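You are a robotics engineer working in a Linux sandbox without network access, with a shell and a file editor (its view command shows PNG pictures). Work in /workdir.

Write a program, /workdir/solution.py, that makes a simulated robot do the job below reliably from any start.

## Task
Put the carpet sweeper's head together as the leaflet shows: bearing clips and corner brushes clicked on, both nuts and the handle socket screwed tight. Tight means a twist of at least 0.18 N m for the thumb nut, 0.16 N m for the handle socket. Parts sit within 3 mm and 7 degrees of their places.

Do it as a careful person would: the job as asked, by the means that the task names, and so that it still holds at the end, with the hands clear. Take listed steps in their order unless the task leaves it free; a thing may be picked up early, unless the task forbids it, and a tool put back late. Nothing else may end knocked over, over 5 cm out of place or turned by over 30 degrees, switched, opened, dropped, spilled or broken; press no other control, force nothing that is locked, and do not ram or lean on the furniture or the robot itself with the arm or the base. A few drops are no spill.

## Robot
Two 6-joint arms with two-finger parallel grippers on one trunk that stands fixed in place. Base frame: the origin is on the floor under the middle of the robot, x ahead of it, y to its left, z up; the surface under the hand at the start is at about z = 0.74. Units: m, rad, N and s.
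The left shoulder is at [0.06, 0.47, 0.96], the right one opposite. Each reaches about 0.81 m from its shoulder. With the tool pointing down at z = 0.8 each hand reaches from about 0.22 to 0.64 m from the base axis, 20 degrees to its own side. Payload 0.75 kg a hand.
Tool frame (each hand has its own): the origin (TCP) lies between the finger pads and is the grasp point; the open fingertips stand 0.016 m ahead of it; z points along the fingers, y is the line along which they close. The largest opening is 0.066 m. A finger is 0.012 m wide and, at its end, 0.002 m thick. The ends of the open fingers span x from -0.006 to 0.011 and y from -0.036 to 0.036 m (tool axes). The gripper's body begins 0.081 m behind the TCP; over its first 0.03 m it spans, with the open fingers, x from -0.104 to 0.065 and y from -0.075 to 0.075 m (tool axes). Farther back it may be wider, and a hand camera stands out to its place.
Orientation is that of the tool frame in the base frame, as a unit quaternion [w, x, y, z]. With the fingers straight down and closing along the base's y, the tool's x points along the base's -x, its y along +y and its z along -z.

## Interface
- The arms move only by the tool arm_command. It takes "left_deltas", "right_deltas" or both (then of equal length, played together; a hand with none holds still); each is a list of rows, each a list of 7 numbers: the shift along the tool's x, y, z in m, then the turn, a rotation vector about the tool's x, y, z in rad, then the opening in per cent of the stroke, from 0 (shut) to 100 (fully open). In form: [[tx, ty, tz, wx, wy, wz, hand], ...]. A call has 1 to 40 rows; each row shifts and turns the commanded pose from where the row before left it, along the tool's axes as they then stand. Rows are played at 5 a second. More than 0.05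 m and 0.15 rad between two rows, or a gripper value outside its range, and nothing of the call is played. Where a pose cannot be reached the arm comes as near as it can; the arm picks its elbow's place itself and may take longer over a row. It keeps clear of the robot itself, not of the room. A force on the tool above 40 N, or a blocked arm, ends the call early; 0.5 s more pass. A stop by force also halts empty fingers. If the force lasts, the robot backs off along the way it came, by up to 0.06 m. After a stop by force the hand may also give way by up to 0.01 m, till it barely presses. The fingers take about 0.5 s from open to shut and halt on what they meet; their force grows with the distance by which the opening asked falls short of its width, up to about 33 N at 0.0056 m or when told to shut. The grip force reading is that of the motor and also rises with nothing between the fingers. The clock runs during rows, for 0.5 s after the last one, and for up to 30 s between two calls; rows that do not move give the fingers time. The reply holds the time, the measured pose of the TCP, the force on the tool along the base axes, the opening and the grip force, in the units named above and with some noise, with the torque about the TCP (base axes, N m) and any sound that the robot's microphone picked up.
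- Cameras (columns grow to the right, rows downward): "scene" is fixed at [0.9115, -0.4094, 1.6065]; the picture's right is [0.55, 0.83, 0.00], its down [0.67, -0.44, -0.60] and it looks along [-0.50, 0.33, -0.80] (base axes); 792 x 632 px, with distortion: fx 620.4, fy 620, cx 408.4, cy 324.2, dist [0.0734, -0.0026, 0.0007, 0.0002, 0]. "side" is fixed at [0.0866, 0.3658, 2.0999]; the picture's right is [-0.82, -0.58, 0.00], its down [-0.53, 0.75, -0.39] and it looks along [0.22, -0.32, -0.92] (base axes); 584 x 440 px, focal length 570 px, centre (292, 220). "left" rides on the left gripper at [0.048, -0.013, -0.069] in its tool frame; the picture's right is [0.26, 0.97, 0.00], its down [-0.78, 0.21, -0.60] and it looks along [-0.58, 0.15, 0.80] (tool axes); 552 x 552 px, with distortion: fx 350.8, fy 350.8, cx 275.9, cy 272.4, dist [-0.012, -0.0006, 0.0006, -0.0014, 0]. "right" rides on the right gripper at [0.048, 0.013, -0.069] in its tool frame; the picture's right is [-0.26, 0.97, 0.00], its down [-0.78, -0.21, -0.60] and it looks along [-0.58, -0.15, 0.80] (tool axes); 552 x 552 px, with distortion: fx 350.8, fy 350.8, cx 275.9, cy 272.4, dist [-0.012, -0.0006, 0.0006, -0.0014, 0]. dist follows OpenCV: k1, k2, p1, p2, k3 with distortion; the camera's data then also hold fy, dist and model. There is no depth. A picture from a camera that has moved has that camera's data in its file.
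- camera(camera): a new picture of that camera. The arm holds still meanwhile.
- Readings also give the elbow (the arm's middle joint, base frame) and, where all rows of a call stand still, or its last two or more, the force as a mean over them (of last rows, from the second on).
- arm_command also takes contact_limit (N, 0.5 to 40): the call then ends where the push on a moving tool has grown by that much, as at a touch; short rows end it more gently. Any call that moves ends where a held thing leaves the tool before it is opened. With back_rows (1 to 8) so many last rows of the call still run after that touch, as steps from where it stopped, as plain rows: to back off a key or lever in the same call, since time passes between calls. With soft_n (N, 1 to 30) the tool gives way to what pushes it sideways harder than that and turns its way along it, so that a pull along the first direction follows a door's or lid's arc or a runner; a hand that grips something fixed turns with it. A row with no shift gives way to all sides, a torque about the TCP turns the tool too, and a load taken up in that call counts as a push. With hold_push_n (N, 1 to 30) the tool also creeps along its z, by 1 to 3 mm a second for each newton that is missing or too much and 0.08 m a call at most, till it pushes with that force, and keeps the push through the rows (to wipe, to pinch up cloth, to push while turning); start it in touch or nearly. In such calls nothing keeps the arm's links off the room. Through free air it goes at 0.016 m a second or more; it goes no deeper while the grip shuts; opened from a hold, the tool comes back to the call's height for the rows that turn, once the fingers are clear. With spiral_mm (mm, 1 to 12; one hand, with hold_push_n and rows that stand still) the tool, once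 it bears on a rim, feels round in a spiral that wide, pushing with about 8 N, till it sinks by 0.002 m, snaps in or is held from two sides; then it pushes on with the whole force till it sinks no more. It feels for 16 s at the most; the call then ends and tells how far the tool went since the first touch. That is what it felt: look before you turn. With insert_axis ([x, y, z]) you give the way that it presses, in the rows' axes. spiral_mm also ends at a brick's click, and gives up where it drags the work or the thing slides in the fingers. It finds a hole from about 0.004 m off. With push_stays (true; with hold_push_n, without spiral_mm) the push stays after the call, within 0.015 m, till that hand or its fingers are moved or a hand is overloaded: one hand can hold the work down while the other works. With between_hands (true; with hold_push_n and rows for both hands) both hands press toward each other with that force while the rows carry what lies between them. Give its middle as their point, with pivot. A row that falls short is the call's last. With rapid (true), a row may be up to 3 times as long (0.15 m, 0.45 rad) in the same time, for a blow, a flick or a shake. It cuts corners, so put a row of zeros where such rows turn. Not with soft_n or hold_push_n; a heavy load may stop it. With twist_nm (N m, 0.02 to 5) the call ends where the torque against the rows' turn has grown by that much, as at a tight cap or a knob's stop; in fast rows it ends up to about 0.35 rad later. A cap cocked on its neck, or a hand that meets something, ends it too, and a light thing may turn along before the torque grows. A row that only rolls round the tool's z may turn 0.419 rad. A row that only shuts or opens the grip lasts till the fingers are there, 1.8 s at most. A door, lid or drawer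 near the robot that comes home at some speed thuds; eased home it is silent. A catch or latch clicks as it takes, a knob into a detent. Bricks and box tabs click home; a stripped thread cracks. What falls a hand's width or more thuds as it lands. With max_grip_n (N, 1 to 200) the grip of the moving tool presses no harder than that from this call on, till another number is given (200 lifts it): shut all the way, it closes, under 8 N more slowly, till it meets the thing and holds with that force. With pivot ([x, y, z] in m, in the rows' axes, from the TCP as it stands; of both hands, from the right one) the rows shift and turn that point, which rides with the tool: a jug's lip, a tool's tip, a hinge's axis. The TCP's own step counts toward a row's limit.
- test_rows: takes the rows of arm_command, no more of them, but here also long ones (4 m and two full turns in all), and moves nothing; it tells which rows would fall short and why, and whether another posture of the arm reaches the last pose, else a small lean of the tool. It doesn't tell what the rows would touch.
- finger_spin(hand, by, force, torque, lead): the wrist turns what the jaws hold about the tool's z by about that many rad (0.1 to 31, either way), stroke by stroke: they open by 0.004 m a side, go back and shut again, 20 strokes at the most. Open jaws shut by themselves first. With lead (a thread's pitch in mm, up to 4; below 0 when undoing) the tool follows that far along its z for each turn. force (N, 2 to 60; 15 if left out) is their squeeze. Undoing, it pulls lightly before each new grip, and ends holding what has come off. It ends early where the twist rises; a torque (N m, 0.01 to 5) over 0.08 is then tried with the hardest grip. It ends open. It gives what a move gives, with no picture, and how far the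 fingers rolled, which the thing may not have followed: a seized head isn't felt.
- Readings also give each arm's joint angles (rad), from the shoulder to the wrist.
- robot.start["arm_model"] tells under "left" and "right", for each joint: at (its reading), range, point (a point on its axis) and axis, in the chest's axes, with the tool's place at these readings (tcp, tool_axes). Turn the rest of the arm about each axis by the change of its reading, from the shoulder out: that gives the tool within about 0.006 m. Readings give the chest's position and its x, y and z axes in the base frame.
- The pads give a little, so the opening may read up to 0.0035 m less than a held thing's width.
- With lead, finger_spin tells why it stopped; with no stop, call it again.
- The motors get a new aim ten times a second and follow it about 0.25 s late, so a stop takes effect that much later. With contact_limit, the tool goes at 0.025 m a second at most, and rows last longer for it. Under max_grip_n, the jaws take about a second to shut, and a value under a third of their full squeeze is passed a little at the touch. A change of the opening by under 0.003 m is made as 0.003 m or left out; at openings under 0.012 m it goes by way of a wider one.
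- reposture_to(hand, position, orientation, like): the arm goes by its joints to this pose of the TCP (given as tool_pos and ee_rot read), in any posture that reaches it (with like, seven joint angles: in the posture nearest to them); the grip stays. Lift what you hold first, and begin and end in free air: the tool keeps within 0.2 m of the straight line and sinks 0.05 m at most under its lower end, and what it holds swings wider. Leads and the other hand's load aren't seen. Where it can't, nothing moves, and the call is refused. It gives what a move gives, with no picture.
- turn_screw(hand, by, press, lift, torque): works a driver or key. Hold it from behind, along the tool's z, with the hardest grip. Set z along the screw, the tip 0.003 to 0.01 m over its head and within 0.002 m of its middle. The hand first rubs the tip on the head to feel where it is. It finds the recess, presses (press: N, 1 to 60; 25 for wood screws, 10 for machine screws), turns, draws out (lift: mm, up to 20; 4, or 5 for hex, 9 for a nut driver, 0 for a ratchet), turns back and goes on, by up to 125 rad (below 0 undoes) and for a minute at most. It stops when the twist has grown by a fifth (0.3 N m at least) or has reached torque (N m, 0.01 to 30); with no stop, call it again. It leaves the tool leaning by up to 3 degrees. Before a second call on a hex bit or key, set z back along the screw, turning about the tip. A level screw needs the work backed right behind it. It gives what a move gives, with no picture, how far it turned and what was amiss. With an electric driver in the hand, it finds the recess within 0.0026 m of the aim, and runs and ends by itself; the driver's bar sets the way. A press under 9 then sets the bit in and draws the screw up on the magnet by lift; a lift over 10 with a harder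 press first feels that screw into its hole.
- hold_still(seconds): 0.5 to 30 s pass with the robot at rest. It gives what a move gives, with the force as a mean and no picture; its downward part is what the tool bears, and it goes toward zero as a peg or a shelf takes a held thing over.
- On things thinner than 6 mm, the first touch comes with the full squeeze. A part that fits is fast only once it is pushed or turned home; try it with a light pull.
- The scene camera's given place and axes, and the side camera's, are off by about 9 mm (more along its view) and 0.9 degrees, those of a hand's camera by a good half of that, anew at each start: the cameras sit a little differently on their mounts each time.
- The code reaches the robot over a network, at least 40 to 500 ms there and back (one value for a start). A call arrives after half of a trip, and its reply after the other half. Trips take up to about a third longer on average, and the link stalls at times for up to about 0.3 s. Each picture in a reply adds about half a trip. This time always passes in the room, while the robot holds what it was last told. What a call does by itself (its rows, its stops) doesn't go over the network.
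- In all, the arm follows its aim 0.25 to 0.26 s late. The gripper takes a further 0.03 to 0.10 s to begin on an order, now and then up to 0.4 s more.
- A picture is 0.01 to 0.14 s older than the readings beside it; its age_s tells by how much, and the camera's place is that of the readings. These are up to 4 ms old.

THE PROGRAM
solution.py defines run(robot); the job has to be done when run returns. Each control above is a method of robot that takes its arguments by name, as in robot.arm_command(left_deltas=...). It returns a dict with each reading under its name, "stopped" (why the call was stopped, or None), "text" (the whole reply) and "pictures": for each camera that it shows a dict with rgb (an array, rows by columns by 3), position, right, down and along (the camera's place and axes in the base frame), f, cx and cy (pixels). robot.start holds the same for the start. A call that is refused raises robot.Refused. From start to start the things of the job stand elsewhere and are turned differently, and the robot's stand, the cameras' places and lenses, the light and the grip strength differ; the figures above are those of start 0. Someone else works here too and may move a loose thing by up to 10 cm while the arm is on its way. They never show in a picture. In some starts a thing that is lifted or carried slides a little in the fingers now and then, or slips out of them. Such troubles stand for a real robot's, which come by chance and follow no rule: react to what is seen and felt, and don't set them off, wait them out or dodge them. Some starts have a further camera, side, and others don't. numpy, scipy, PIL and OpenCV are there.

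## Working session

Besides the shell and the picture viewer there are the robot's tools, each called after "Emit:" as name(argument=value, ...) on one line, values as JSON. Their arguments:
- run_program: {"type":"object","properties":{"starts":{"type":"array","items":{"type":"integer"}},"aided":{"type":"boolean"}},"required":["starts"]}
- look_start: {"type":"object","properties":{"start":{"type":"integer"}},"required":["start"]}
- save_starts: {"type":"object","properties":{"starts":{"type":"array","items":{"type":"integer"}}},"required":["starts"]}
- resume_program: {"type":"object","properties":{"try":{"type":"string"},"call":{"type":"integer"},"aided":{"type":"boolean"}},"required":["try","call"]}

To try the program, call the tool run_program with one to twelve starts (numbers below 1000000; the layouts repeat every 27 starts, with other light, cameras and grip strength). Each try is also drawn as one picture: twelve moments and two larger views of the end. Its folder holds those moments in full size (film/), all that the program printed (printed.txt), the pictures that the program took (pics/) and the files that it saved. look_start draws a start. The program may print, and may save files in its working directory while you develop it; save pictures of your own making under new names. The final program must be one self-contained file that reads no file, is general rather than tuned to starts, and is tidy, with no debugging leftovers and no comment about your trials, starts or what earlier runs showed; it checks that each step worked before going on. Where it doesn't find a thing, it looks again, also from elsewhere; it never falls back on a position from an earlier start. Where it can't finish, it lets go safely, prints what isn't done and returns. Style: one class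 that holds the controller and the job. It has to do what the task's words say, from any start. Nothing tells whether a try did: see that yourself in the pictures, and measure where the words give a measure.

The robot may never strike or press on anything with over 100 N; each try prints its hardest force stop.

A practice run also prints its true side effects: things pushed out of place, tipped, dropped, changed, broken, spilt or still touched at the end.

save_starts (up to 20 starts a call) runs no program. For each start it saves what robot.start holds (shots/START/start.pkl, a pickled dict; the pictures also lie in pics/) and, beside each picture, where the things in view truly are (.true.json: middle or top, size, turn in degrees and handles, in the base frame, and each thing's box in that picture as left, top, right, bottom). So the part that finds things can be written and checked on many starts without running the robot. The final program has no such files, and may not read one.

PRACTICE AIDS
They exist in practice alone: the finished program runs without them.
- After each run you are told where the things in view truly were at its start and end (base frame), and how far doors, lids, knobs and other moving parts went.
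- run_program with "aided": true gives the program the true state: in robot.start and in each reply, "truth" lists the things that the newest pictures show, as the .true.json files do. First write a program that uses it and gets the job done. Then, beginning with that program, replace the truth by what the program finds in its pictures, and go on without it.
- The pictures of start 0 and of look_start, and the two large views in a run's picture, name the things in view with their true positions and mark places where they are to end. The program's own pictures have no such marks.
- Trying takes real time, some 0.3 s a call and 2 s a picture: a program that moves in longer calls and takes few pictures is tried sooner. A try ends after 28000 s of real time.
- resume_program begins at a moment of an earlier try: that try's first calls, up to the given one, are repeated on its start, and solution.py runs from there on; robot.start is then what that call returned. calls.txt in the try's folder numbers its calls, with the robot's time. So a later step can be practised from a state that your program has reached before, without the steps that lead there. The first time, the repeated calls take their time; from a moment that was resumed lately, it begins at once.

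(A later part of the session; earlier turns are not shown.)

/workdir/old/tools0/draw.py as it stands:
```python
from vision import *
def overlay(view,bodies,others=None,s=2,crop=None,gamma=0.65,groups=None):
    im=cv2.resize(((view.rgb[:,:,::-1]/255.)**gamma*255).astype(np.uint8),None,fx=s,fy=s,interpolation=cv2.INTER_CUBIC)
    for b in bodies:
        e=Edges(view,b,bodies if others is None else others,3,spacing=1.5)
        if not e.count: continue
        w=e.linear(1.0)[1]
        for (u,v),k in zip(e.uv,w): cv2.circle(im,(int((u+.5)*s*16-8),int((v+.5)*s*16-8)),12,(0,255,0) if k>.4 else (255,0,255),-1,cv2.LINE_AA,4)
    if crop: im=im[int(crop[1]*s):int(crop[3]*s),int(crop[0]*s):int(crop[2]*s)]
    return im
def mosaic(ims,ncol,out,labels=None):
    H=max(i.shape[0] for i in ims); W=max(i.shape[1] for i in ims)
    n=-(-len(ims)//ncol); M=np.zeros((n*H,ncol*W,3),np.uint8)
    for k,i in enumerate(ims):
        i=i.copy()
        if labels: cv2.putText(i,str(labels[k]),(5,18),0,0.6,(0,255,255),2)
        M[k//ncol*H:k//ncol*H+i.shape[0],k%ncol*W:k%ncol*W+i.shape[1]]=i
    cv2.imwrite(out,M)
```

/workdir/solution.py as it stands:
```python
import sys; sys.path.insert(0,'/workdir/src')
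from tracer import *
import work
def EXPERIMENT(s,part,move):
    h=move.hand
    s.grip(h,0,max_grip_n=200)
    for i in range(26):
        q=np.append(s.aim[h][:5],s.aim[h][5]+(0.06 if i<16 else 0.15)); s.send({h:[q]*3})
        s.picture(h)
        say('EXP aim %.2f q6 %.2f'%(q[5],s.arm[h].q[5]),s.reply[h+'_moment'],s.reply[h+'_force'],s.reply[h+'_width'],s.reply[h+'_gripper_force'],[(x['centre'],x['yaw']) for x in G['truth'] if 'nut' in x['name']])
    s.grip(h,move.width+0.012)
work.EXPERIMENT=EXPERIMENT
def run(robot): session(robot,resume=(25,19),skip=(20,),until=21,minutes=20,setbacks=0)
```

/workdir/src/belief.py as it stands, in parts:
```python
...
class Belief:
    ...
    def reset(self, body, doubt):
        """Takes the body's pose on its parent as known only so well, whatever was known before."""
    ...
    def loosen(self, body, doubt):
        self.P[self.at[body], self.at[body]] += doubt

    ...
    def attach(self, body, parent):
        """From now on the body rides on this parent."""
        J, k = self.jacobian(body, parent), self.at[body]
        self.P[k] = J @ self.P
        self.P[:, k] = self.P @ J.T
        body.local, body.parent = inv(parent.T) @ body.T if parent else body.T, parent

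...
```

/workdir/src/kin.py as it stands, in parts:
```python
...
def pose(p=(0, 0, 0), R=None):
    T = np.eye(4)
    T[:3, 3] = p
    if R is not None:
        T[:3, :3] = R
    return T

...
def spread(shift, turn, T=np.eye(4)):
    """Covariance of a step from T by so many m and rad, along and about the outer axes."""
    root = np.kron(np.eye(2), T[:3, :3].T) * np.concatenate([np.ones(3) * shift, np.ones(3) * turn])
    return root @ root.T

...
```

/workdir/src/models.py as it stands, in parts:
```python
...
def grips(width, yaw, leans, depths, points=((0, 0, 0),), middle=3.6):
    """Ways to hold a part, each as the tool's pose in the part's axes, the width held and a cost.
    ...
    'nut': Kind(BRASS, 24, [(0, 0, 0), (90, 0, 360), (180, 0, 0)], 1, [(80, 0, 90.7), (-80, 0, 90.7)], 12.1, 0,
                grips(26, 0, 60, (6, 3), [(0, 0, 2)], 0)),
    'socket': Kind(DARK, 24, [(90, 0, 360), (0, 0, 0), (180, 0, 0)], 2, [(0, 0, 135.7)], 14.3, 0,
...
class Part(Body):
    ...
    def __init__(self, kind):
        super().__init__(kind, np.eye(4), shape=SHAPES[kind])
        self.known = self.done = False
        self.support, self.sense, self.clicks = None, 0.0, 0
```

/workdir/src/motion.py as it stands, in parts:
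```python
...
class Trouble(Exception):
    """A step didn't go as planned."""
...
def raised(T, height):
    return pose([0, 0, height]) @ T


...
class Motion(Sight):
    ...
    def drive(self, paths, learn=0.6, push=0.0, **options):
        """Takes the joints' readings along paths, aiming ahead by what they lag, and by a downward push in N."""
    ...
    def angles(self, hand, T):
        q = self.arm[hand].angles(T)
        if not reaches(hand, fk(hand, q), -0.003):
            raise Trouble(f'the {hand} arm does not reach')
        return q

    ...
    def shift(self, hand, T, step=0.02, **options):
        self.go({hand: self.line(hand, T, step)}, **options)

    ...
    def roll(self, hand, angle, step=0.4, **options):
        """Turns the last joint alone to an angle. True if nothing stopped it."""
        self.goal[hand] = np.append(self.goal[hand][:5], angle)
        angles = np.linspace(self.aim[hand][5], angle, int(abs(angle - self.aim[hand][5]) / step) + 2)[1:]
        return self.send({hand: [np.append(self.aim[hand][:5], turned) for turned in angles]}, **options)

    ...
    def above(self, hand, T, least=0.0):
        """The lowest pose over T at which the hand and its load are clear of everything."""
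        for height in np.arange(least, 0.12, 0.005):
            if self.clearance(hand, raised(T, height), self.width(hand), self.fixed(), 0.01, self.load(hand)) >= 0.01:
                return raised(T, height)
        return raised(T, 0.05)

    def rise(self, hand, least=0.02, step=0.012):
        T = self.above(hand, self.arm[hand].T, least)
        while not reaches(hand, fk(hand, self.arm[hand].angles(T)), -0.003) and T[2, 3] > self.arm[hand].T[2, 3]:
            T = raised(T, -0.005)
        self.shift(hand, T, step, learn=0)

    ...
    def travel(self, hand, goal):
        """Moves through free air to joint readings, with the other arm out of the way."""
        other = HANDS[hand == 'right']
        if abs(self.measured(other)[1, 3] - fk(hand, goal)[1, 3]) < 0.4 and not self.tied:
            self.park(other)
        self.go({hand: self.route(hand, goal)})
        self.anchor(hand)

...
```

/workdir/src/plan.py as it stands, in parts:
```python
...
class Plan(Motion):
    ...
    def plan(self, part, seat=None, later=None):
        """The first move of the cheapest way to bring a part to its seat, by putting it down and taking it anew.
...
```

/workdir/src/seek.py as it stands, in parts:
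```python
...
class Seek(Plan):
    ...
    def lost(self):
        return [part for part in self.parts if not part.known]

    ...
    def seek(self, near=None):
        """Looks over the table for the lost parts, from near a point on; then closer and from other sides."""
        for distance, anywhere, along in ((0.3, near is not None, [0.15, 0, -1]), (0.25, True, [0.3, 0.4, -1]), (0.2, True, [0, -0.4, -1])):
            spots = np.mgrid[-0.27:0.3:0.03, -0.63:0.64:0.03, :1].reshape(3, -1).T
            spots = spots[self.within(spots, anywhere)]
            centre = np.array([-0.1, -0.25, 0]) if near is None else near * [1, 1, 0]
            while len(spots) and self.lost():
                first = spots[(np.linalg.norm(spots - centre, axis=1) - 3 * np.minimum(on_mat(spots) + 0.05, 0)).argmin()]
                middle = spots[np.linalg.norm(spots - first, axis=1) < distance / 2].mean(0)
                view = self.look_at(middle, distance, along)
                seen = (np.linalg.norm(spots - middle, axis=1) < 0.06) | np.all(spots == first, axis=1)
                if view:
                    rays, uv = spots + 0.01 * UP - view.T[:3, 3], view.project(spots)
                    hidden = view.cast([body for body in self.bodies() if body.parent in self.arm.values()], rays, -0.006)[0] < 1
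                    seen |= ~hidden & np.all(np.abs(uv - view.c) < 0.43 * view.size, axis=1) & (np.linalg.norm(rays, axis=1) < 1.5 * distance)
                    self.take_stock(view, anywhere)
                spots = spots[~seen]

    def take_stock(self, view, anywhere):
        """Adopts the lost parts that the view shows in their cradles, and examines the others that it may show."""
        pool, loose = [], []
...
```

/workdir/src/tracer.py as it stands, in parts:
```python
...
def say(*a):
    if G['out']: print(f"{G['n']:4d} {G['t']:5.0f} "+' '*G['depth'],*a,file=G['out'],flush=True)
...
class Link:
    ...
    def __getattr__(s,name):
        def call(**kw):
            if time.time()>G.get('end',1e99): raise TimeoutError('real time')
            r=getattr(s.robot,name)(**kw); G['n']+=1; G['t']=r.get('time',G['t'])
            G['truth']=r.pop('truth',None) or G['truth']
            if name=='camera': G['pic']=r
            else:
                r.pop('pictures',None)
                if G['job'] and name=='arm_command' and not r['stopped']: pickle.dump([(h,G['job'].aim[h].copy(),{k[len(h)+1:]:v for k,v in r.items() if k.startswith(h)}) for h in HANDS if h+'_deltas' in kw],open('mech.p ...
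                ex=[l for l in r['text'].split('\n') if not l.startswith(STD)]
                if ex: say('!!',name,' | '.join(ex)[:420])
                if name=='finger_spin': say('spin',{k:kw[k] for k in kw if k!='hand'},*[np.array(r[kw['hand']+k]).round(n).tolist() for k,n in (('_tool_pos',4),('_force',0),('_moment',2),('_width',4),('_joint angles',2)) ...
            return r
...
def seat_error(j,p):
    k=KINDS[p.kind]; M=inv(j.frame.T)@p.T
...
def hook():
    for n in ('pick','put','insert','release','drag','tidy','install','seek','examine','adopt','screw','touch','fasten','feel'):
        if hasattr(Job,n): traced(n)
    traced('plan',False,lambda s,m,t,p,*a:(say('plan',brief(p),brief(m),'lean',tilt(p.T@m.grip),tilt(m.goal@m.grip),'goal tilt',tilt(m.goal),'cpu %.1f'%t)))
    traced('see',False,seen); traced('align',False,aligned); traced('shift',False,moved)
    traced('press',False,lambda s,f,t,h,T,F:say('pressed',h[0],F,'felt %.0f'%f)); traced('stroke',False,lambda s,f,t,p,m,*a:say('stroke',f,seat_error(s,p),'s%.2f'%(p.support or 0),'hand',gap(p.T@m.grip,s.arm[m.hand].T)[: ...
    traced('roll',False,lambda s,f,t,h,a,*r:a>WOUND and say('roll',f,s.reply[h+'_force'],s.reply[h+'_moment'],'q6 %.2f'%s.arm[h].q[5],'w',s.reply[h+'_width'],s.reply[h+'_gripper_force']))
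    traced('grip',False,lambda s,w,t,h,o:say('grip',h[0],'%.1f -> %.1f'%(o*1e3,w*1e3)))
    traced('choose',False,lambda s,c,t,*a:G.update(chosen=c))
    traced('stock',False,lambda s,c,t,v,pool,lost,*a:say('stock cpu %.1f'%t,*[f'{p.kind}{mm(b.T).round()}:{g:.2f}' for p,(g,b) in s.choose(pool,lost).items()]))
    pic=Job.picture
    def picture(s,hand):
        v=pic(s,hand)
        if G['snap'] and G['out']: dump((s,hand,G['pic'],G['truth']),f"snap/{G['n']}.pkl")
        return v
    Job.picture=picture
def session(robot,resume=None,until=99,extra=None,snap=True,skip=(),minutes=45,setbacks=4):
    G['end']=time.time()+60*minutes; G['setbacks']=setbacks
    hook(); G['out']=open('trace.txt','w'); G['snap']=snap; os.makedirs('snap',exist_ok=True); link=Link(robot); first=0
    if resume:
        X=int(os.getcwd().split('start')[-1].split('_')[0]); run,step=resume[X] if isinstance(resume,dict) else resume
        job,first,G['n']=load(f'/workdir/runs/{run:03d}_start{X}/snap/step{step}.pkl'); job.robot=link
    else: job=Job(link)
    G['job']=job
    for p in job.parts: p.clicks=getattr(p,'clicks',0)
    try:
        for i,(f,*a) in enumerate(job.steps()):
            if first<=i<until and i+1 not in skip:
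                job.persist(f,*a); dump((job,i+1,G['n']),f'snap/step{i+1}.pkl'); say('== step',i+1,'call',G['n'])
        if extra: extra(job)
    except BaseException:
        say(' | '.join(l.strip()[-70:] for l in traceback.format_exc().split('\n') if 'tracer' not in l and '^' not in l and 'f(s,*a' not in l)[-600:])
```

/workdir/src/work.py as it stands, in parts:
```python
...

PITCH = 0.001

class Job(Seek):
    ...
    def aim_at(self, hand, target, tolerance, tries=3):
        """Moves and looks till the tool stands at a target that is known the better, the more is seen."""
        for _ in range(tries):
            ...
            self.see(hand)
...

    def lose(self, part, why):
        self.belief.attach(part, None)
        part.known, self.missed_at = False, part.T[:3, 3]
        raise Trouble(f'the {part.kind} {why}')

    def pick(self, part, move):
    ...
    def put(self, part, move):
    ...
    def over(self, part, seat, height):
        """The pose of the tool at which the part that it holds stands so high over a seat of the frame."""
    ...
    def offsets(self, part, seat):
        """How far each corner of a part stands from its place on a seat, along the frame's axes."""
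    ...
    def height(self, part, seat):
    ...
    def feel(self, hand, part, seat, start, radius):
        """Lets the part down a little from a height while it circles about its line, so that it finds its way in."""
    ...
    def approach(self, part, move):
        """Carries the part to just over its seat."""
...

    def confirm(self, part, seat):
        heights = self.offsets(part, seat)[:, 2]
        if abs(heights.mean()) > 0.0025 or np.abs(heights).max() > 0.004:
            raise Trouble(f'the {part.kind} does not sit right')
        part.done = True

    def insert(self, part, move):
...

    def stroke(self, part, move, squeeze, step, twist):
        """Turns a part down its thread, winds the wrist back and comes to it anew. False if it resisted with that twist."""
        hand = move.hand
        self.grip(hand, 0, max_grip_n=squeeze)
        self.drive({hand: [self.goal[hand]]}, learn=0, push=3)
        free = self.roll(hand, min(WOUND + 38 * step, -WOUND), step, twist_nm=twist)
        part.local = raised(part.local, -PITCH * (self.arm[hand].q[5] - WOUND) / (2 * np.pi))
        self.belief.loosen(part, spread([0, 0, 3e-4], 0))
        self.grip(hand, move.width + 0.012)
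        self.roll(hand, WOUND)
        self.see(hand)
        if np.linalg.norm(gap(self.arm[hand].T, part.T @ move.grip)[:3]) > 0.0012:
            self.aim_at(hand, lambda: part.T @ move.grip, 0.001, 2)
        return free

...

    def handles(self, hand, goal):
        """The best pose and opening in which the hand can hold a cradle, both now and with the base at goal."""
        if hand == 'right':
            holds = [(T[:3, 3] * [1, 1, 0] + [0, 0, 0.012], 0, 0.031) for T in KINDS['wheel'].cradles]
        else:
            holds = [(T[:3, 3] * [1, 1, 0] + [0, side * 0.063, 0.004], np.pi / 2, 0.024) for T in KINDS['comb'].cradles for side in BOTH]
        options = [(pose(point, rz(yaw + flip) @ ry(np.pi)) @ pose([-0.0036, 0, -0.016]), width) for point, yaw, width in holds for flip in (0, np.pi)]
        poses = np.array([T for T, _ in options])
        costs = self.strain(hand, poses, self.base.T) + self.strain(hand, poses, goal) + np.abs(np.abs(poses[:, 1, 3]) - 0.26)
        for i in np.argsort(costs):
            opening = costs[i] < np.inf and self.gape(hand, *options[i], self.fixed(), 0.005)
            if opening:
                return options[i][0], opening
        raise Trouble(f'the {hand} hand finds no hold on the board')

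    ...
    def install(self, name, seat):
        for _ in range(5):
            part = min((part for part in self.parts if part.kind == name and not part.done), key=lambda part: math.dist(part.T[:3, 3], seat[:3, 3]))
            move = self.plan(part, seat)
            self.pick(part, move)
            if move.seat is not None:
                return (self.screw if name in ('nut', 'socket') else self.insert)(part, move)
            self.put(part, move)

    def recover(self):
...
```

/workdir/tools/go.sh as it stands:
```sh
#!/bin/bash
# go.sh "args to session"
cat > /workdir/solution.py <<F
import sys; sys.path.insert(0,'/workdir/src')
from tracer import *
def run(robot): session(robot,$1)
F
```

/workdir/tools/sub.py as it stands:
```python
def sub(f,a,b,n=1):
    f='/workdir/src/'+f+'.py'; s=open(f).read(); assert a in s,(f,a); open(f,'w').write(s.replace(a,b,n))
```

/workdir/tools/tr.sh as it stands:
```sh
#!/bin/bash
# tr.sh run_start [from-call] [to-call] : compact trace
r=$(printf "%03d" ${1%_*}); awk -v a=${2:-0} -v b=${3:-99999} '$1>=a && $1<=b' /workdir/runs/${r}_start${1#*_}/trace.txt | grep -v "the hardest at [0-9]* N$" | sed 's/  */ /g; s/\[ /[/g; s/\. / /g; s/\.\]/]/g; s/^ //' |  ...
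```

```bash
cd /workdir; W=200 tools/tr.sh 28_0 318 | grep -v "shift r\|see r\|grip r"
```

```text
322 540 feel right nut@[-81 -0 105]t0 [-80 0 91] 0.0126 0.0010
326 552 roll True [-5.8, -3.5, -1.3] [0.05, -0.12, -0.02] q6 2.64 w 0.025 33.0
333 559 stroke True [0.7 -0.8 7.9] [0 0.1 -1.7] s0.73 hand [1.2 -0.7 -2.4] [([0.391, -0.202, 0.844], 30.0)]
336 565 roll True [1.5, 3.1, -0.9] [-0.04, 0.13, 0.05] q6 2.64 w 0.0252 13.4
343 572 stroke True [0.8 -0.9 6.9] [0 0.1 -1.7] s0.71 hand [0.1 0.3 1.1] [([0.391, -0.202, 0.843], 105.0)]
346 579 roll True [2.3, 3.6, -1.8] [-0.07, -0.01, 0.03] q6 2.65 w 0.0252 13.2
353 586 stroke True [0.8 -0.8 6.1] [0 0.2 -1.7] s0.72 hand [-0.1 -0 0.7] [([0.391, -0.202, 0.842], 171.0)]
356 592 roll True [-0.3, 0.4, -4.8] [-0.09, 0.25, 0.03] q6 2.63 w 0.0263 12.8
361 598 stroke True [0.9 -0.9 5.3] [0 0.2 -1.7] s0.68 hand [0.8 -0.2 -0.8] [([0.392, -0.202, 0.842], -132.0)]
364 604 roll True [1.5, 2.8, -5.1] [0.07, 0.01, 0.08] q6 2.64 w 0.0252 13.0
369 610 stroke True [0.8 -0.8 4.7] [0 0.3 -1.7] s0.68 hand [-0.4 0 -0.8] [([0.391, -0.202, 0.841], -75.0)]
372 618 roll True [2.6, 2.9, 1.3] [-0.08, 0.08, 0.1] q6 2.63 w 0.0252 12.4
379 626 stroke True [0.9 -0.8 3.6] [0 0.3 -1.7] s0.70 hand [0.6 -0.7 -0.1] [([0.392, -0.202, 0.84], -5.0)]
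382 633 roll True [4.5, 5.4, -0.3] [0.04, -0.01, 0.07] q6 2.64 w 0.0252 13.5
389 640 stroke True [0.9 -0.9 2.8] [0.1 0.4 -1.7] s0.71 hand [-1.1 -0.7 1.1] [([0.391, -0.202, 0.839], 68.0)]
392 645 !! arm_command stopped in row 7 (right hand): the torque grew by the amount asked; the commanded pose is now the measured one
393 646 roll False [-3.5, -1.8, -2.0] [0.03, -0.29, 0.12] q6 -0.33 w 0.0255 14.9
400 652 stroke False [0.9 -0.7 2.5] [0.1 0.4 -1.7] s0.68 hand [0.3 -0.5 0.8] [([0.392, -0.2, 0.839], -40.0)]
403 654 EXP aim -2.60 q6 -2.60 [0.1, -0.03, 0.03] [-5.1, -4.2, 0.4] 0.0255 32.8 [([0.392, -0.2, 0.839], -40.0)]
405 656 EXP aim -2.54 q6 -2.55 [0.09, -0.24, 0.06] [-5.2, -4.8, -0.3] 0.025 33.0 [([0.392, -0.2, 0.839], -40.0)]
407 657 EXP aim -2.48 q6 -2.49 [0.05, 0.17, 0.14] [0.4, -1.1, 2.6] 0.0247 32.7 [([0.391, -0.2, 0.839], -40.0)]
409 659 EXP aim -2.42 q6 -2.44 [0.21, -0.24, 0.23] [-2.9, -2.8, 0.3] 0.0247 32.8 [([0.391, -0.2, 0.839], -40.0)]
411 660 EXP aim -2.36 q6 -2.38 [0.08, -0.21, 0.27] [-1.3, -2.4, 1.0] 0.0247 33.5 [([0.391, -0.2, 0.839], -40.0)]
413 662 EXP aim -2.30 q6 -2.32 [0.06, -0.05, 0.31] [-0.7, -1.7, 2.6] 0.0247 33.4 [([0.391, -0.2, 0.839], -41.0)]
415 663 EXP aim -2.24 q6 -2.26 [0.01, 0.25, 0.25] [2.3, -0.1, 3.2] 0.0247 32.9 [([0.391, -0.2, 0.839], -43.0)]
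417 665 EXP aim -2.18 q6 -2.20 [0.0, 0.03, 0.31] [-0.2, -1.3, 1.7] 0.0247 32.8 [([0.391, -0.2, 0.839], -44.0)]
419 666 EXP aim -2.12 q6 -2.13 [0.1, -0.22, 0.08] [0.0, -2.3, 0.3] 0.0242 33.1 [([0.391, -0.2, 0.839], -44.0)]
421 668 EXP aim -2.06 q6 -2.06 [0.13, -0.2, -0.11] [-2.8, -6.2, -0.3] 0.0234 32.7 [([0.391, -0.2, 0.839], -44.0)]
423 669 EXP aim -2.00 q6 -2.00 [0.21, -0.18, -0.06] [-0.4, -5.7, 1.3] 0.0229 32.8 [([0.391, -0.2, 0.839], -44.0)]
425 671 EXP aim -1.94 q6 -1.95 [0.19, -0.13, 0.03] [1.3, -5.2, 3.0] 0.0224 32.9 [([0.391, -0.2, 0.839], -44.0)]
427 672 EXP aim -1.88 q6 -1.89 [0.14, -0.23, 0.16] [2.4, -4.7, 1.9] 0.0221 33.2 [([0.391, -0.2, 0.839], -44.0)]
429 674 EXP aim -1.82 q6 -1.84 [-0.08, -0.06, 0.25] [2.5, -3.7, 3.5] 0.0213 32.9 [([0.391, -0.2, 0.839], -44.0)]
431 675 EXP aim -1.76 q6 -1.79 [-0.06, 0.01, 0.39] [2.9, -4.5, 2.2] 0.0216 33.1 [([0.391, -0.2, 0.839], -46.0)]
433 677 EXP aim -1.70 q6 -1.73 [0.0, 0.15, 0.43] [4.2, -5.2, 7.8] 0.0213 33.5 [([0.391, -0.2, 0.839], -49.0)]
435 678 EXP aim -1.55 q6 -1.56 [-0.05, 0.08, 0.16] [1.6, -8.4, 6.9] 0.0182 32.7 [([0.391, -0.2, 0.839], -56.0)]
437 680 EXP aim -1.40 q6 -1.41 [0.1, 0.01, 0.2] [1.0, -10.9, 8.4] 0.0156 33.0 [([0.391, -0.199, 0.839], -56.0)]
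439 681 EXP aim -1.25 q6 -1.26 [0.0, 0.04, 0.05] [-1.4, -13.7, 15.8] 0.0096 33.4 [([0.392, -0.198, 0.84], -56.0)]
441 683 EXP aim -1.10 q6 -1.11 [0.03, -0.2, 0.22] [-7.6, -17.9, 15.2] 0.0073 32.8 [([0.392, -0.198, 0.84], -55.0)]
442 685 !! arm_command stopped in row 3 (right hand): the held thing left the tool; the commanded pose is now the measured one
444 685 EXP aim -0.95 q6 -0.96 [0.1, -0.16, -0.02] [-1.8, -1.8, -2.5] 0.0 25.3 [([0.394, -0.198, 0.839], -55.0)]
446 687 EXP aim -0.80 q6 -0.81 [0.16, -0.12, -0.03] [-2.4, -3.2, -2.0] 0.0 26.2 [([0.394, -0.198, 0.839], -55.0)]
448 688 EXP aim -0.65 q6 -0.66 [-0.19, 0.16, 0.09] [3.0, 1.2, 2.4] 0.0 26.0 [([0.394, -0.198, 0.839], -55.0)]
450 690 EXP aim -0.50 q6 -0.51 [0.06, -0.07, 0.11] [-1.3, -1.4, 5.6] 0.0 26.1 [([0.394, -0.198, 0.839], -55.0)]
452 692 EXP aim -0.35 q6 -0.36 [0.14, -0.13, 0.02] [-1.7, -2.9, 1.5] 0.0 25.1 [([0.394, -0.198, 0.839], -55.0)]
454 693 EXP aim -0.20 q6 -0.21 [0.13, -0.15, 0.03] [-4.7, -4.9, -1.1] 0.0 25.6 [([0.394, -0.198, 0.839], -55.0)]
457 701 TROUBLE the nut does not sit right
457 701 work.py", line 136, in confirm | raise Trouble(f'the {part.kind} does not sit right') | motion.Trouble: the nut does not sit right | | During handling of the above exception, another exception
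```

```bash
cd /workdir; python - <<'E'
import sys; sys.path.insert(0,'tools')
from sub import sub
s=open('src/work.py').read()
a=s.index('    def stroke('); b=s.index('    def handles(')
s=s[:a]+'''    def thread(self, part, move):
        """Sets a nut or the socket on its stud, with the wrist wound back, and gives it a first turn."""
        hand, kind = move.hand, KINDS[part.kind]
        seat = move.seat @ pose(R=rz(self.angles(hand, self.over(part, move.seat, 0))[5] - WOUND))
        move = move._replace(seat=seat)
        self.approach(part, move)
        for attempt in range(4):
            self.aim_at(hand, lambda: self.over(part, seat, kind.entry + 0.003), 0.0008, 2)
            self.feel(hand, part, seat, kind.entry + 0.0005, 0.001 + 0.0006 * attempt)
            self.see(hand)
            if self.height(part, seat) < kind.entry - 0.0015:
                break
        else:
            raise Trouble(f'the {part.kind} does not find its stud')
        self.belief.attach(part, self.frame)
        part.local, part.threaded, self.focus = pose(part.local[:3, 3], seat[:3, :3]), move, None
        self.belief.reset(part, spread(3e-4, 0.002))
        self.stroke(part, False)

    def stroke(self, part, firm):
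        """Turns a part down its thread and winds the wrist back; False if it resisted.

        A light stroke is long and quick. A firm one takes the part in the middle of the pads and ends when it is tight.
        """
        hand, grip, width = part.threaded[:3]
        hold = grip @ pose([-0.003 * firm, 0, 0.001 * firm])
        if self.opening[hand] and np.linalg.norm(gap(self.arm[hand].T, part.T @ hold)[:3]) > 0.0012:
            self.aim_at(hand, lambda: part.T @ hold, 0.001, 2)
        if self.grip(hand, 0, max_grip_n=200 if firm else 15) < width - 0.005:
            self.lose(part, 'is off its stud')
        if firm:
            free = self.drive({hand: [self.angles(hand, part.T @ pose(R=rz(-turn)) @ hold) for turn in np.linspace(0, 1, 28)]}, learn=0, twist_nm=TIGHT)
        else:
            self.drive({hand: [self.goal[hand]]}, learn=0, push=3)
            free = self.roll(hand, -WOUND, twist_nm=TIGHT / 2)
        part.local = raised(part.local, -PITCH * (self.arm[hand].q[5] - WOUND) / (2 * np.pi))
        self.belief.loosen(part, spread([0, 0, 3e-4], 0))
        self.grip(hand, width + 0.012)
        self.roll(hand, WOUND)
        self.see(hand)
        return free

    def screw(self, part):
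        """Screws a part that is on its thread down and tight."""
        hand, grip, width, _, seat = part.threaded
        if math.dist(self.arm[hand].T[:3, 3], (part.T @ grip)[:3, 3]) > 0.01:
            self.opening[hand] = width + 0.012
            self.travel(hand, self.angles(hand, self.above(hand, part.T @ grip, 0.03)))
            self.see(hand)
        free = True
        for _ in range(26):
            firm, free = not free, self.stroke(part, not free)
            if firm and not free:
                self.rise(hand, 0.03, 0.006)
                return self.confirm(part, seat, 0.0045)
        raise Trouble(f'the {part.kind} does not get tight')

'''+s[b:]
open('src/work.py','w').write(s)
sub('work','PITCH = 0.001','PITCH, TIGHT = 0.001, 0.24')
sub('work','''    def confirm(self, part, seat):
        heights = self.offsets(part, seat)[:, 2]
        if abs(heights.mean()) > 0.0025 or np.abs(heights).max() > 0.004:''','''    def confirm(self, part, seat, tolerance=0.0025):
        heights = self.offsets(part, seat)[:, 2]
        if abs(heights.mean()) > tolerance or np.abs(heights).max() > tolerance + 0.0015:''')
sub('work','''            move = self.plan(part, seat)
            self.pick(part, move)
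            if move.seat is not None:
                return (self.screw if name in ('nut', 'socket') else self.insert)(part, move)
            self.put(part, move)
''','''            if part.threaded:
                return self.screw(part)
            move = self.plan(part, seat)
            self.pick(part, move)
            if move.seat is None:
                self.put(part, move)
            elif name in ('nut', 'socket'):
                self.thread(part, move)
            else:
                return self.insert(part, move)
        raise Trouble(f'the {name} does not get to its seat')
''')
sub('work','for _ in range(5):\n            part = min','for _ in range(6):\n            part = min')
sub('work',"part.known, self.missed_at = False, part.T[:3, 3]","part.known, part.threaded, self.missed_at = False, None, part.T[:3, 3]")
sub('models',"self.support, self.sense, self.clicks = None, 0.0, 0","self.support, self.threaded, self.sense, self.clicks = None, None, 0.0, 0")
sub('tracer',"p.clicks=getattr(p,'clicks',0)","p.clicks=getattr(p,'clicks',0); p.threaded=getattr(p,'threaded',None)")
sub('tracer',"lambda s,f,t,p,m,*a:say('stroke',f,seat_error(s,p),'s%.2f'%(p.support or 0),'hand',gap(p.T@m.grip,s.arm[m.hand].T)[:3]*1e3,","lambda s,f,t,p,firm:say('stroke','FIRM'*firm,f,seat_error(s,p),'s%.2f'%(p.support or 0),")
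sub('tracer',"'screw','touch'","'screw','thread','touch'")
sub('tracer',"if ex: say('!!',name,' | '.join(ex)[:420])","if ex: say('!!',name,' | '.join(ex)[:420].replace('; the commanded pose is now the measured one',''),*[(r[h+'_moment'],r[h+'_width']) for h in HANDS if h+'_deltas' in kw and 'twist_nm' in kw])")
E
tools/go.sh "resume=(25,19),minutes=35,setbacks=1"
```

```text
(no output)
```

Emit:
resume_program(try="025_start0", call=306, aided=true)

```text
start 0: the program ran to its end; ended at 1106 s after 343 calls; force stops 0; side effects: none; picture: runs/029_start0/film.png
truly, at the start (base frame, m): brush roller middle [0.62, -0.335, 0.773], turned 0.0 degrees; sweeper wheel middle [0.529, -0.245, 0.773], turned 0.0 degrees; sweeper wheel middle [0.529, -0.303, 0.773], turned 0.0 degrees; fluff pan middle [0.422, 0.353, 0.771], turned -74.0 degrees; brush comb middle [0.415, 0.135, 0.771], turned -90.0 degrees; sweeper wheel middle [0.529, -0.361, 0.773], turned 0.0 degrees; sweeper wheel middle [0.529, -0.419, 0.773], turned 0.0 degrees; fluff pan middle [0.352, 0.315, 0.771], turned -90.0 degrees; brush comb middle [0.355, 0.135, 0.771], turned -90.0 degrees; sweeper hood middle [0.57, 0.275, 0.772], turned -90.0 degrees; handle yoke middle [0.415, -0.085, 0.775], turned 0.0 degrees; bearing clip middle [0.4, -0.324, 0.752], turned -68.0 degrees; corner brush middle [0.381, -0.243, 0.759], turned -104.0 degrees; thumb nut middle [0.314, 0.085, 0.752], turned 154.0 degrees; bearing clip middle [0.453, -0.189, 0.752], turned 113.0 degrees; corner brush middle [0.392, -0.46, 0.759], turned 90.0 degrees
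truly, at the end (base frame, m): brush roller middle [0.523, -0.515, 0.773], turned -2.0 degrees; sweeper wheel middle [0.435, -0.422, 0.773], turned -2.0 degrees; sweeper wheel middle [0.434, -0.48, 0.773], turned -2.0 degrees; fluff pan middle [0.344, 0.178, 0.771], turned -76.0 degrees; brush comb middle [0.331, -0.04, 0.771], turned -92.0 degrees; sweeper wheel middle [0.432, -0.538, 0.773], turned -2.0 degrees; sweeper wheel middle [0.431, -0.596, 0.773], turned -2.0 degrees; fluff pan middle [0.317, 0.063, 0.771], turned -2.0 degrees; brush comb middle [0.271, -0.038, 0.771], turned -92.0 degrees; sweeper hood middle [0.473, -0.205, 0.799], turned 88.0 degrees; handle yoke middle [0.472, -0.205, 0.841], turned 88.0 degrees; bearing clip middle [0.304, -0.498, 0.752], turned -71.0 degrees; corner brush middle [0.396, -0.075, 0.774], turned -151.0 degrees; thumb nut middle [0.277, -0.263, 0.755], turned -110.0 degrees; bearing clip middle [0.36, -0.364, 0.752], turned 113.0 degrees; corner brush middle [0.389, -0.329, 0.774], turned 27.0 degrees
Setback: the nut is off its stud.
```

```bash
cd /workdir; W=170 tools/tr.sh 29_0 318 | grep -v "shift r\|see r\|grip r\|roll True"
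```

```text
322 546 feel right nut@[79 -0 105]t0 [80 0 91] 0.0126 0.0010
329 563 stroke True [0.6 -0.3 6.6] [-0 -0 2.9] s0.65 [([0.276, -0.263, 0.755], -110.0)]
329 563 screw nut@[80 -1 97]t0
339 577 stroke True [0.6 -0.3 5.8] [-0 -0.1 2.9] s0.65 [([0.276, -0.263, 0.755], -110.0)]
349 591 stroke True [0.6 -0.3 5 ] [-0.1 -0.2 2.9] s0.65 [([0.276, -0.263, 0.755], -110.0)]
355 602 stroke True [0.6 -0.4 4.2] [-0.1 -0.2 2.9] s0.64 [([0.276, -0.263, 0.755], -110.0)]
365 616 stroke True [0.7 -0.3 3.3] [-0.1 -0.3 2.9] s0.65 [([0.276, -0.263, 0.755], -110.0)]
375 630 stroke True [0.9 -0.3 2.4] [-0.1 -0.3 2.9] s0.60 [([0.276, -0.263, 0.755], -110.0)]
385 644 stroke True [1 -0.3 1.6] [-0.1 -0.4 2.9] s0.07 [([0.276, -0.263, 0.755], -110.0)]
395 660 stroke True [1 -0.2 1 ] [-0.1 -0.4 2.9] s0.65 [([0.277, -0.263, 0.755], -110.0)]
402 670 !! arm_command stopped in row 14 (right hand): the torque grew by the amount asked ([-0.13, 0.18, 0.06], 0.0218)
403 670 roll False [-8.6, -3.1, -4.9] [0.1, -0.26, 0.0] q6 2.62 w 0.02 10.4
406 675 stroke False [1.1 -0.1 0.3] [-0.1 -0.5 2.9] s0.04 [([0.277, -0.263, 0.755], -110.0)]
411 680 TROUBLE the nut is off its stud
413 683 seek [80 -1 91]
416 686 stock cpu 0.6
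419 690 stock cpu 0.3
422 695 stock cpu 0.3
425 701 stock cpu 0.3
428 705 stock cpu 0.2
431 711 stock cpu 0.2
435 724 see l b0.76 f0.36 
435 724 stock cpu 0.2
438 727 stock cpu 0.2
441 731 see l b0.78 f0.58 
441 731 stock cpu 0.2
444 736 see l b0.74 f0.47 
444 736 stock cpu 0.2
447 740 stock cpu 0.2
450 745 stock cpu 0.3
453 750 see l b0.76 f0.00 
453 750 stock cpu 0.5
456 756 stock cpu 0.2
459 760 see l b0.66 f0.00 
459 760 stock cpu 0.6
462 766 see l b0.63 f0.00 
462 766 stock cpu 0.6
465 771 stock cpu 0.7
468 775 stock cpu 0.5
471 779 stock cpu 0.6 nut[77 -21 101]:0.91
471 779 examine nut [77 -21 101]
480 793 stock cpu 0.2
483 798 stock cpu 0.4
486 803 stock cpu 0.4
489 807 stock cpu 0.3
492 814 stock cpu 0.2
495 818 stock cpu 0.4
498 824 stock cpu 0.3
501 827 stock cpu 0.5
504 834 stock cpu 0.4
507 839 see l b0.78 f0.00 
507 839 stock cpu 0.4
510 844 see l b0.83 f0.00 
510 844 stock cpu 0.4
513 848 see l b0.81 f0.00 
513 848 stock cpu 0.5
516 855 stock cpu 0.3
519 863 stock cpu 0.3
522 867 see l b0.79 f0.00 
522 867 stock cpu 0.4
525 873 see l b0.00 f0.00 
525 873 stock cpu 0.5
528 878 see l b0.00 f0.00 
528 878 stock cpu 0.5
531 884 see l b0.00 f0.00 
531 884 stock cpu 0.5
534 888 see l b0.00 f0.00 
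534 888 stock cpu 0.5
537 894 stock cpu 0.5
540 898 stock cpu 0.3
544 910 see l b0.77 f0.50 
544 910 stock cpu 0.3
547 913 see l b0.75 f0.20 
547 913 stock cpu 0.3
551 923 stock cpu 0.3
555 933 see l b0.66 f0.61 
555 933 stock cpu 0.2
558 939 see l b0.80 f0.62 
558 939 stock cpu 0.3
561 944 see l b0.74 f0.43 
561 944 stock cpu 0.3
564 948 stock cpu 0.2
568 957 stock cpu 0.2
571 962 see l b0.75 f0.74 
571 962 stock cpu 0.3
574 968 stock cpu 0.2
578 979 stock cpu 0.3
581 983 stock cpu 0.2
584 988 see l b0.72 f0.68 
584 988 stock cpu 0.3
587 993 stock cpu 0.3
590 997 see l b0.79 f0.73 
590 997 stock cpu 0.3
593 1001 see l b0.77 f0.71 wheel:0.43
593 1001 stock cpu 0.3
596 1005 stock cpu 0.2
599 1010 see l b0.81 f0.64 
599 1010 stock cpu 0.2
602 1014 see l b0.68 f0.75 
602 1014 stock cpu 0.2
605 1017 see l b0.73 f0.75 comb:0.36
605 1017 stock cpu 0.2
608 1024 stock cpu 0.2
611 1028 see l b0.75 f0.00 
611 1028 stock cpu 0.3
614 1033 see l b0.73 f0.69 
614 1033 stock cpu 0.2
617 1041 stock cpu 0.3
620 1048 stock cpu 0.2
623 1053 see l b0.81 f0.54 
623 1053 stock cpu 0.7
626 1057 stock cpu 0.2
629 1062 see l b0.81 f0.00 
629 1062 stock cpu 0.3
632 1067 see l b0.73 f0.00 
632 1067 stock cpu 0.3
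635 1071 see l b0.83 f0.00 
635 1071 stock cpu 0.5
638 1075 see l b0.77 f0.00 
638 1075 stock cpu 0.3
642 1088 stock cpu 0.2
646 1099 see l b0.00 f0.00 
646 1099 stock cpu 0.7
646 1099 install nut [80 0 91]
646 1099 plan nut r>[80 -1 91]SEAT lean 0 0 goal tilt 0 cpu 0.5
646 1099 pick nut r>[80 -1 91]SEAT
649 1105 TROUBLE the nut is not where it was
649 1105 ck | self.lose(part, 'is not where it was') | File "/workdir/src/work.py", line 28, in lose | raise Trouble(f'the {part.kind} {why}') | motion.Trouble: the nut i
```

```bash
cd /workdir; W=170 tools/tr.sh 29_0 375 412; python tools/snap.py -c nut -n 4 -s 330 29_0:375,385,406,410
```

```text
375 630 see r b0.79 f0.54 
375 630 stroke True [0.9 -0.3 2.4] [-0.1 -0.3 2.9] s0.60 [([0.276, -0.263, 0.755], -110.0)]
376 631 shift r miss [0.5 0.3 -3.2] F [12 5 -1] w38.2 
377 631 see r b0.78 f0.62 
378 632 shift r miss [0.1 0.1 2.7] F [16 8 -2] w38.2 
379 632 see r b0.78 f0.59 
380 634 grip r 0.0 -> 26.3
382 639 roll True [-6.4, -3.5, 5.4] [-0.07, 0.06, 0.06] q6 2.64 w 0.026 15.7
383 640 grip r 38.0 -> 38.2
385 644 see r b0.11 f0.00 comb:0.02 comb:0.28 hood:0.35 yoke:0.27 nut:0.07
385 644 stroke True [1 -0.3 1.6] [-0.1 -0.4 2.9] s0.07 [([0.276, -0.263, 0.755], -110.0)]
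386 646 shift r miss [-17.5 28.5 -2.7] F [-12 9 7] w36.9 
387 646 see r b0.50 f0.00 comb:0.07 comb:0.27 hood:0.32 nut:0.11
388 648 shift r miss [0.2 -2.7 -2 ] F [-15 -8 -2] w38.5 
389 648 see r b0.74 f0.71 
390 651 grip r 0.0 -> 25.2
392 655 roll True [-2.8, 1.1, -6.6] [0.2, -0.19, 0.0] q6 2.63 w 0.0252 12.8
393 656 grip r 38.0 -> 38.2
395 660 see r b0.75 f0.72 
395 660 stroke True [1 -0.2 1 ] [-0.1 -0.4 2.9] s0.65 [([0.277, -0.263, 0.755], -110.0)]
396 661 shift r miss [0.8 -1.5 3.1] F [16 7 -0] w38.2 
397 661 see r b0.75 f0.78 
398 663 shift r miss [1 -0.9 2.1] F [-2 -2 3] w38.2 
399 663 see r b0.75 f0.75 
400 665 grip r 0.0 -> 26.3
402 670 !! arm_command stopped in row 14 (right hand): the torque grew by the amount asked ([-0.13, 0.18, 0.06], 0.0218)
403 670 roll False [-8.6, -3.1, -4.9] [0.1, -0.26, 0.0] q6 2.62 w 0.02 10.4
404 671 grip r 38.0 -> 37.7
406 675 see r b0.35 f0.00 comb:0.03 comb:0.21 hood:0.11 yoke:0.32 nut:0.04 nut:0.00
406 675 stroke False [1.1 -0.1 0.3] [-0.1 -0.5 2.9] s0.04 [([0.277, -0.263, 0.755], -110.0)]
407 677 shift r miss [-8.1 14.7 1.1] F [-5 5 6] w36.9 
408 677 see r b0.36 f0.00 comb:0.07 hood:0.19 yoke:0.36 nut:0.10 nut:0.00
409 679 shift r miss [-7.9 13.7 0.8] F [4 11 11] w36.9 
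410 679 see r b0.36 f0.00 comb:0.06 comb:0.44 hood:0.18 yoke:0.37 nut:0.09 nut:0.00
411 680 grip r 0.0 -> 0.0
411 680 TROUBLE the nut is off its stud
412 682 grip r 8.0 -> 8.3
```

View /workdir/v/a.png

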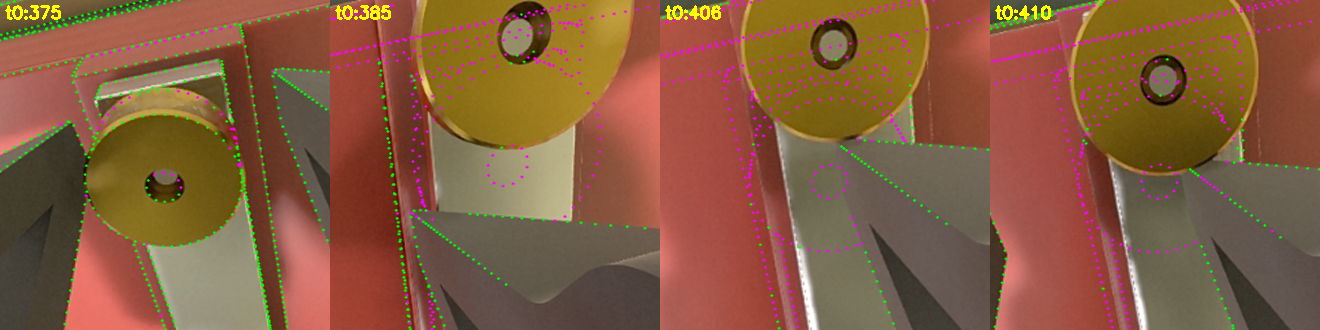

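```bash
cd /workdir; python - <<'E'
import sys; sys.path.insert(0,'tools')
from sub import sub
sub('models',"grips(26, 0, 60, (6, 3), [(0, 0, 2)], 0)","grips(26, 0, 60, (3.5,), [(0, 0, 2)], 0)")
sub('work','''        hold = grip @ pose([-0.003 * firm, 0, 0.001 * firm])
        if self.opening[hand] and np.linalg.norm(gap(self.arm[hand].T, part.T @ hold)[:3]) > 0.0012:
            self.aim_at(hand, lambda: part.T @ hold, 0.001, 2)
        if self.grip(hand, 0, max_grip_n=200 if firm else 15) < width - 0.005:
            self.lose(part, 'is off its stud')
''','''        hold = grip @ pose([-0.003 * firm, 0, 0])
        if self.opening[hand]:
            if (part.support or 1) < 0.3:
                self.lose(part, 'is off its stud')
            self.aim_at(hand, lambda: part.T @ hold, 0.0015, 2)
        if self.grip(hand, 0, max_grip_n=200 if firm else 15) < width - 0.004:
            raise Trouble(f'the {part.kind} was missed')
''')
sub('work','''        self.grip(hand, width + 0.012)
        self.roll(hand, WOUND)
''','''        self.grip(hand, width + 0.014)
        self.shift(hand, pose((part.T @ grip)[:3, 3] + 0.012 * UP, self.arm[hand].T[:3, :3]), learn=0)
        self.roll(hand, WOUND)
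''')
sub('work','''(part.T @ grip)[:3, 3]) > 0.01:
            self.opening[hand] = width + 0.012''','''(part.T @ grip)[:3, 3]) > 0.02:
            self.opening[hand] = width + 0.014''')
sub('seek','''                spots = spots[~seen]
''','''                spots = spots[~seen]
        if self.lost():
            raise Trouble(f'the {self.lost()[0].kind} is not to be found')
''')
E
tools/go.sh "resume=(25,19),minutes=35,setbacks=0"
```

```text
(no output)
```

Emit:
resume_program(try="025_start0", call=306, aided=true)

```text
start 0: the program ran to its end; ended at 936 s after 282 calls; force stops 0; side effects: none; picture: runs/030_start0/film.png
truly, at the start (base frame, m): brush roller middle [0.62, -0.335, 0.773], turned 0.0 degrees; sweeper wheel middle [0.529, -0.245, 0.773], turned 0.0 degrees; sweeper wheel middle [0.529, -0.303, 0.773], turned 0.0 degrees; fluff pan middle [0.422, 0.353, 0.771], turned -74.0 degrees; brush comb middle [0.415, 0.135, 0.771], turned -90.0 degrees; sweeper wheel middle [0.529, -0.361, 0.773], turned 0.0 degrees; sweeper wheel middle [0.529, -0.419, 0.773], turned 0.0 degrees; fluff pan middle [0.352, 0.315, 0.771], turned -90.0 degrees; brush comb middle [0.355, 0.135, 0.771], turned -90.0 degrees; sweeper hood middle [0.57, 0.275, 0.772], turned -90.0 degrees; handle yoke middle [0.415, -0.085, 0.775], turned 0.0 degrees; bearing clip middle [0.4, -0.324, 0.752], turned -68.0 degrees; corner brush middle [0.381, -0.243, 0.759], turned -104.0 degrees; thumb nut middle [0.314, 0.085, 0.752], turned 154.0 degrees; bearing clip middle [0.453, -0.189, 0.752], turned 113.0 degrees; corner brush middle [0.392, -0.46, 0.759], turned 90.0 degrees
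truly, at the end (base frame, m): brush roller middle [0.525, -0.51, 0.773], turned -2.0 degrees; sweeper wheel middle [0.438, -0.418, 0.773], turned -2.0 degrees; sweeper wheel middle [0.436, -0.476, 0.773], turned -2.0 degrees; fluff pan middle [0.349, 0.184, 0.771], turned -76.0 degrees; brush comb middle [0.336, -0.034, 0.771], turned -92.0 degrees; sweeper wheel middle [0.434, -0.534, 0.773], turned -2.0 degrees; sweeper wheel middle [0.432, -0.591, 0.773], turned -2.0 degrees; fluff pan middle [0.321, 0.068, 0.771], turned -2.0 degrees; brush comb middle [0.276, -0.032, 0.771], turned -92.0 degrees; sweeper hood middle [0.477, -0.198, 0.799], turned 88.0 degrees; handle yoke middle [0.475, -0.199, 0.841], turned 88.0 degrees; bearing clip middle [0.306, -0.492, 0.752], turned -70.0 degrees; corner brush middle [0.4, -0.068, 0.774], turned -152.0 degrees; thumb nut middle [0.396, -0.195, 0.839], turned -75.0 degrees; bearing clip middle [0.363, -0.359, 0.752], turned 112.0 degrees; corner brush middle [0.391, -0.322, 0.774], turned 27.0 degrees
```

```bash
cd /workdir; W=150 tools/tr.sh 30_0 318 | grep -v "shift r\|see r\|grip r\|roll True"; W=150 tools/tr.sh 30_0 330 400 | grep "shift r" | cut -d' ' -f6-8 | tr '\n' ' '
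```

```text
322 546 feel right nut@[79 -1 105]t0 [80 0 91] 0.0126 0.0010
330 564 stroke True [0.3 -0.5 6.4] [-0 -0 3] s0.72 [([0.276, -0.263, 0.755], -110.0)]
330 564 screw nut@[80 -1 97]t0
341 580 stroke True [0.3 -0.3 5.5] [-0 -0.1 3 ] s0.72 [([0.276, -0.263, 0.755], -110.0)]
352 596 stroke True [0.4 -0.4 4.7] [-0 -0.1 3 ] s0.73 [([0.276, -0.263, 0.755], -110.0)]
361 611 stroke True [0.5 -0.4 3.7] [-0 -0.1 3 ] s0.71 [([0.276, -0.263, 0.755], -110.0)]
372 627 stroke True [0.7 -0.3 2.6] [-0.1 -0.1 3 ] s0.71 [([0.276, -0.263, 0.755], -110.0)]
383 643 stroke True [0.7 -0.3 2 ] [-0.1 -0.2 3 ] s0.71 [([0.276, -0.263, 0.755], -110.0)]
392 657 stroke True [0.8 -0.4 1.3] [-0.1 -0.2 3 ] s0.66 [([0.276, -0.263, 0.755], -110.0)]
403 673 stroke True [0.8 -0.4 0.5] [-0.1 -0.3 3 ] s0.71 [([0.276, -0.263, 0.755], -110.0)]
410 681 !! arm_command stopped in row 5 (right hand): the torque grew by the amount asked ([-0.08, 0.27, -0.07], 0.0247)
411 682 roll False [6.1, 1.9, -1.8] [-0.13, 0.21, 0.1] q6 -1.21 w 0.0244 14.5
415 686 stroke False [0.8 -0.3 0.5] [-0.1 -0.4 3 ] s0.75 [([0.276, -0.263, 0.755], -110.0)]
425 701 stroke FIRM True [0.8 -0.1 0.5] [-0.2 -0.5 3 ] s0.71 [([0.276, -0.263, 0.755], -110.0)]
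432 709 !! arm_command stopped in row 3 (right hand): the torque grew by the amount asked ([-0.1, 0.14, -0.15], 0.0234)
433 710 roll False [-2.2, -2.0, -3.3] [0.08, -0.06, -0.03] q6 -2.16 w 0.0226 14.1
437 713 stroke False [0.8 0.1 0.5] [-0.2 -0.5 3 ] s0.72 [([0.276, -0.263, 0.755], -110.0)]
445 728 stroke FIRM True [0.7 0.1 0.5] [-0.2 -0.6 3 ] s0.73 [([0.276, -0.263, 0.755], -110.0)]
452 736 !! arm_command stopped in row 5 (right hand): the torque grew by the amount asked ([-0.07, 0.22, -0.05], 0.0257)
453 737 roll False [-1.2, -0.2, -2.8] [-0.05, -0.11, 0.01] q6 -1.01 w 0.0257 12.9
457 741 stroke False [0.8 0.1 0.3] [-0.2 -0.6 3 ] s0.71 [([0.276, -0.263, 0.755], -110.0)]
463 756 !! arm_command stopped in row 28 (right hand): the held thing left the tool ([-0.08, 0.26, -0.03], 0.0)
468 761 stroke FIRM False [0.7 0.1 0.4] [-0.2 -0.7 3 ] s0.71 [([0.276, -0.263, 0.755], -110.0)]
469 764 == step 20 call 469
469 764 install nut [-80 0 91]
469 764 plan nut@[-193 -65 7]t0 r>[-81 -0 91]SEAT lean 0 0 goal tilt 0 cpu 0.3
469 764 pick nut@[-193 -65 7]t0 r>[-81 -0 91]SEAT
480 776 thread nut@[-192 -65 33]t0 r>[-81 -0 91]SEAT
485 781 feel right nut@[-81 -1 105]t0 [-80 0 91] 0.0126 0.0010
493 799 stroke True [0.6 0.4 7.3] [-0 -0 -1.5] s0.72 [([0.39, -0.201, 0.845], -54.0)]
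493 799 screw nut@[-80 -0 98]t0
504 814 stroke True [0.6 0.3 6.6] [-0 -0.1 -1.5] s0.76 [([0.39, -0.201, 0.844], 0.0)]
515 829 stroke True [0.6 0.2 5.8] [-0 -0.2 -1.5] s0.74 [([0.39, -0.202, 0.843], 68.0)]
524 844 stroke True [0.6 0.2 5 ] [-0 -0.3 -1.5] s0.74 [([0.391, -0.201, 0.842], 126.0)]
533 858 stroke True [0.6 0.2 4.2] [-0 -0.3 -1.5] s0.74 [([0.391, -0.201, 0.842], -180.0)]
542 872 stroke True [0.5 0.1 3.4] [-0 -0.4 -1.5] s0.70 [([0.39, -0.202, 0.841], -113.0)]
551 885 stroke True [0.5 0.1 2.6] [-0 -0.4 -1.5] s0.71 [([0.39, -0.202, 0.84], -52.0)]
560 899 stroke True [0.5 0 1.7] [-0 -0.5 -1.5] s0.72 [([0.39, -0.201, 0.839], 2.0)]
565 906 !! arm_command stopped in row 6 (right hand): the torque grew by the amount asked ([-0.23, 0.23, -0.1], 0.0237)
566 907 roll False [-1.2, -1.9, -1.8] [0.16, -0.18, -0.07] q6 -1.15 w 0.0234 14.5
570 911 stroke False [0.6 0.2 1.8] [-0 -0.5 -1.5] s0.67 [([0.391, -0.2, 0.839], -65.0)]
578 924 stroke FIRM True [0.6 0.4 1.7] [-0 -0.6 -1.5] s0.69 [([0.391, -0.2, 0.839], -75.0)]
583 931 !! arm_command stopped in row 7 (right hand): the torque grew by the amount asked ([0.18, -0.12, 0.0], 0.0031)
584 932 roll False [3.1, 0.9, -0.3] [-0.09, 0.03, 0.07] q6 -0.87 w 0.0 26.0
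588 936 stroke False [0.6 0.4 1.4] [-0 -0.6 -1.5] s0.06 [([0.396, -0.195, 0.839], -75.0)]
588 936 TROUBLE the nut is off its stud
588 936 rouble(f'the {part.kind} {why}') | motion.Trouble: the nut is off its stud | | During handling of the above exception, another exception occur
[1.4 -0.2 3.8] [1.1 0.1 3.6] [-0.1 1.2 -0.6] [-2.5 0.6 -4 [-0.2 -0.3 -3.1] [0.8 -0.2 2 [-0.7 -1.2 0 [-0.4 -0.9 0.1] [1.7 -0.1 7.4] [1.7 -0 6.8] [0.3 1.5 0.1] [0.1 0.7 -2 [-0.6 1 -1.6] [-0.1 -0.4 2.4] [-0.8 -0.5 -0.1] [-2.2 -1.3 -9.4] [-0.1 -0.1 -1.2] [0.8 0.9 3.5] 
```

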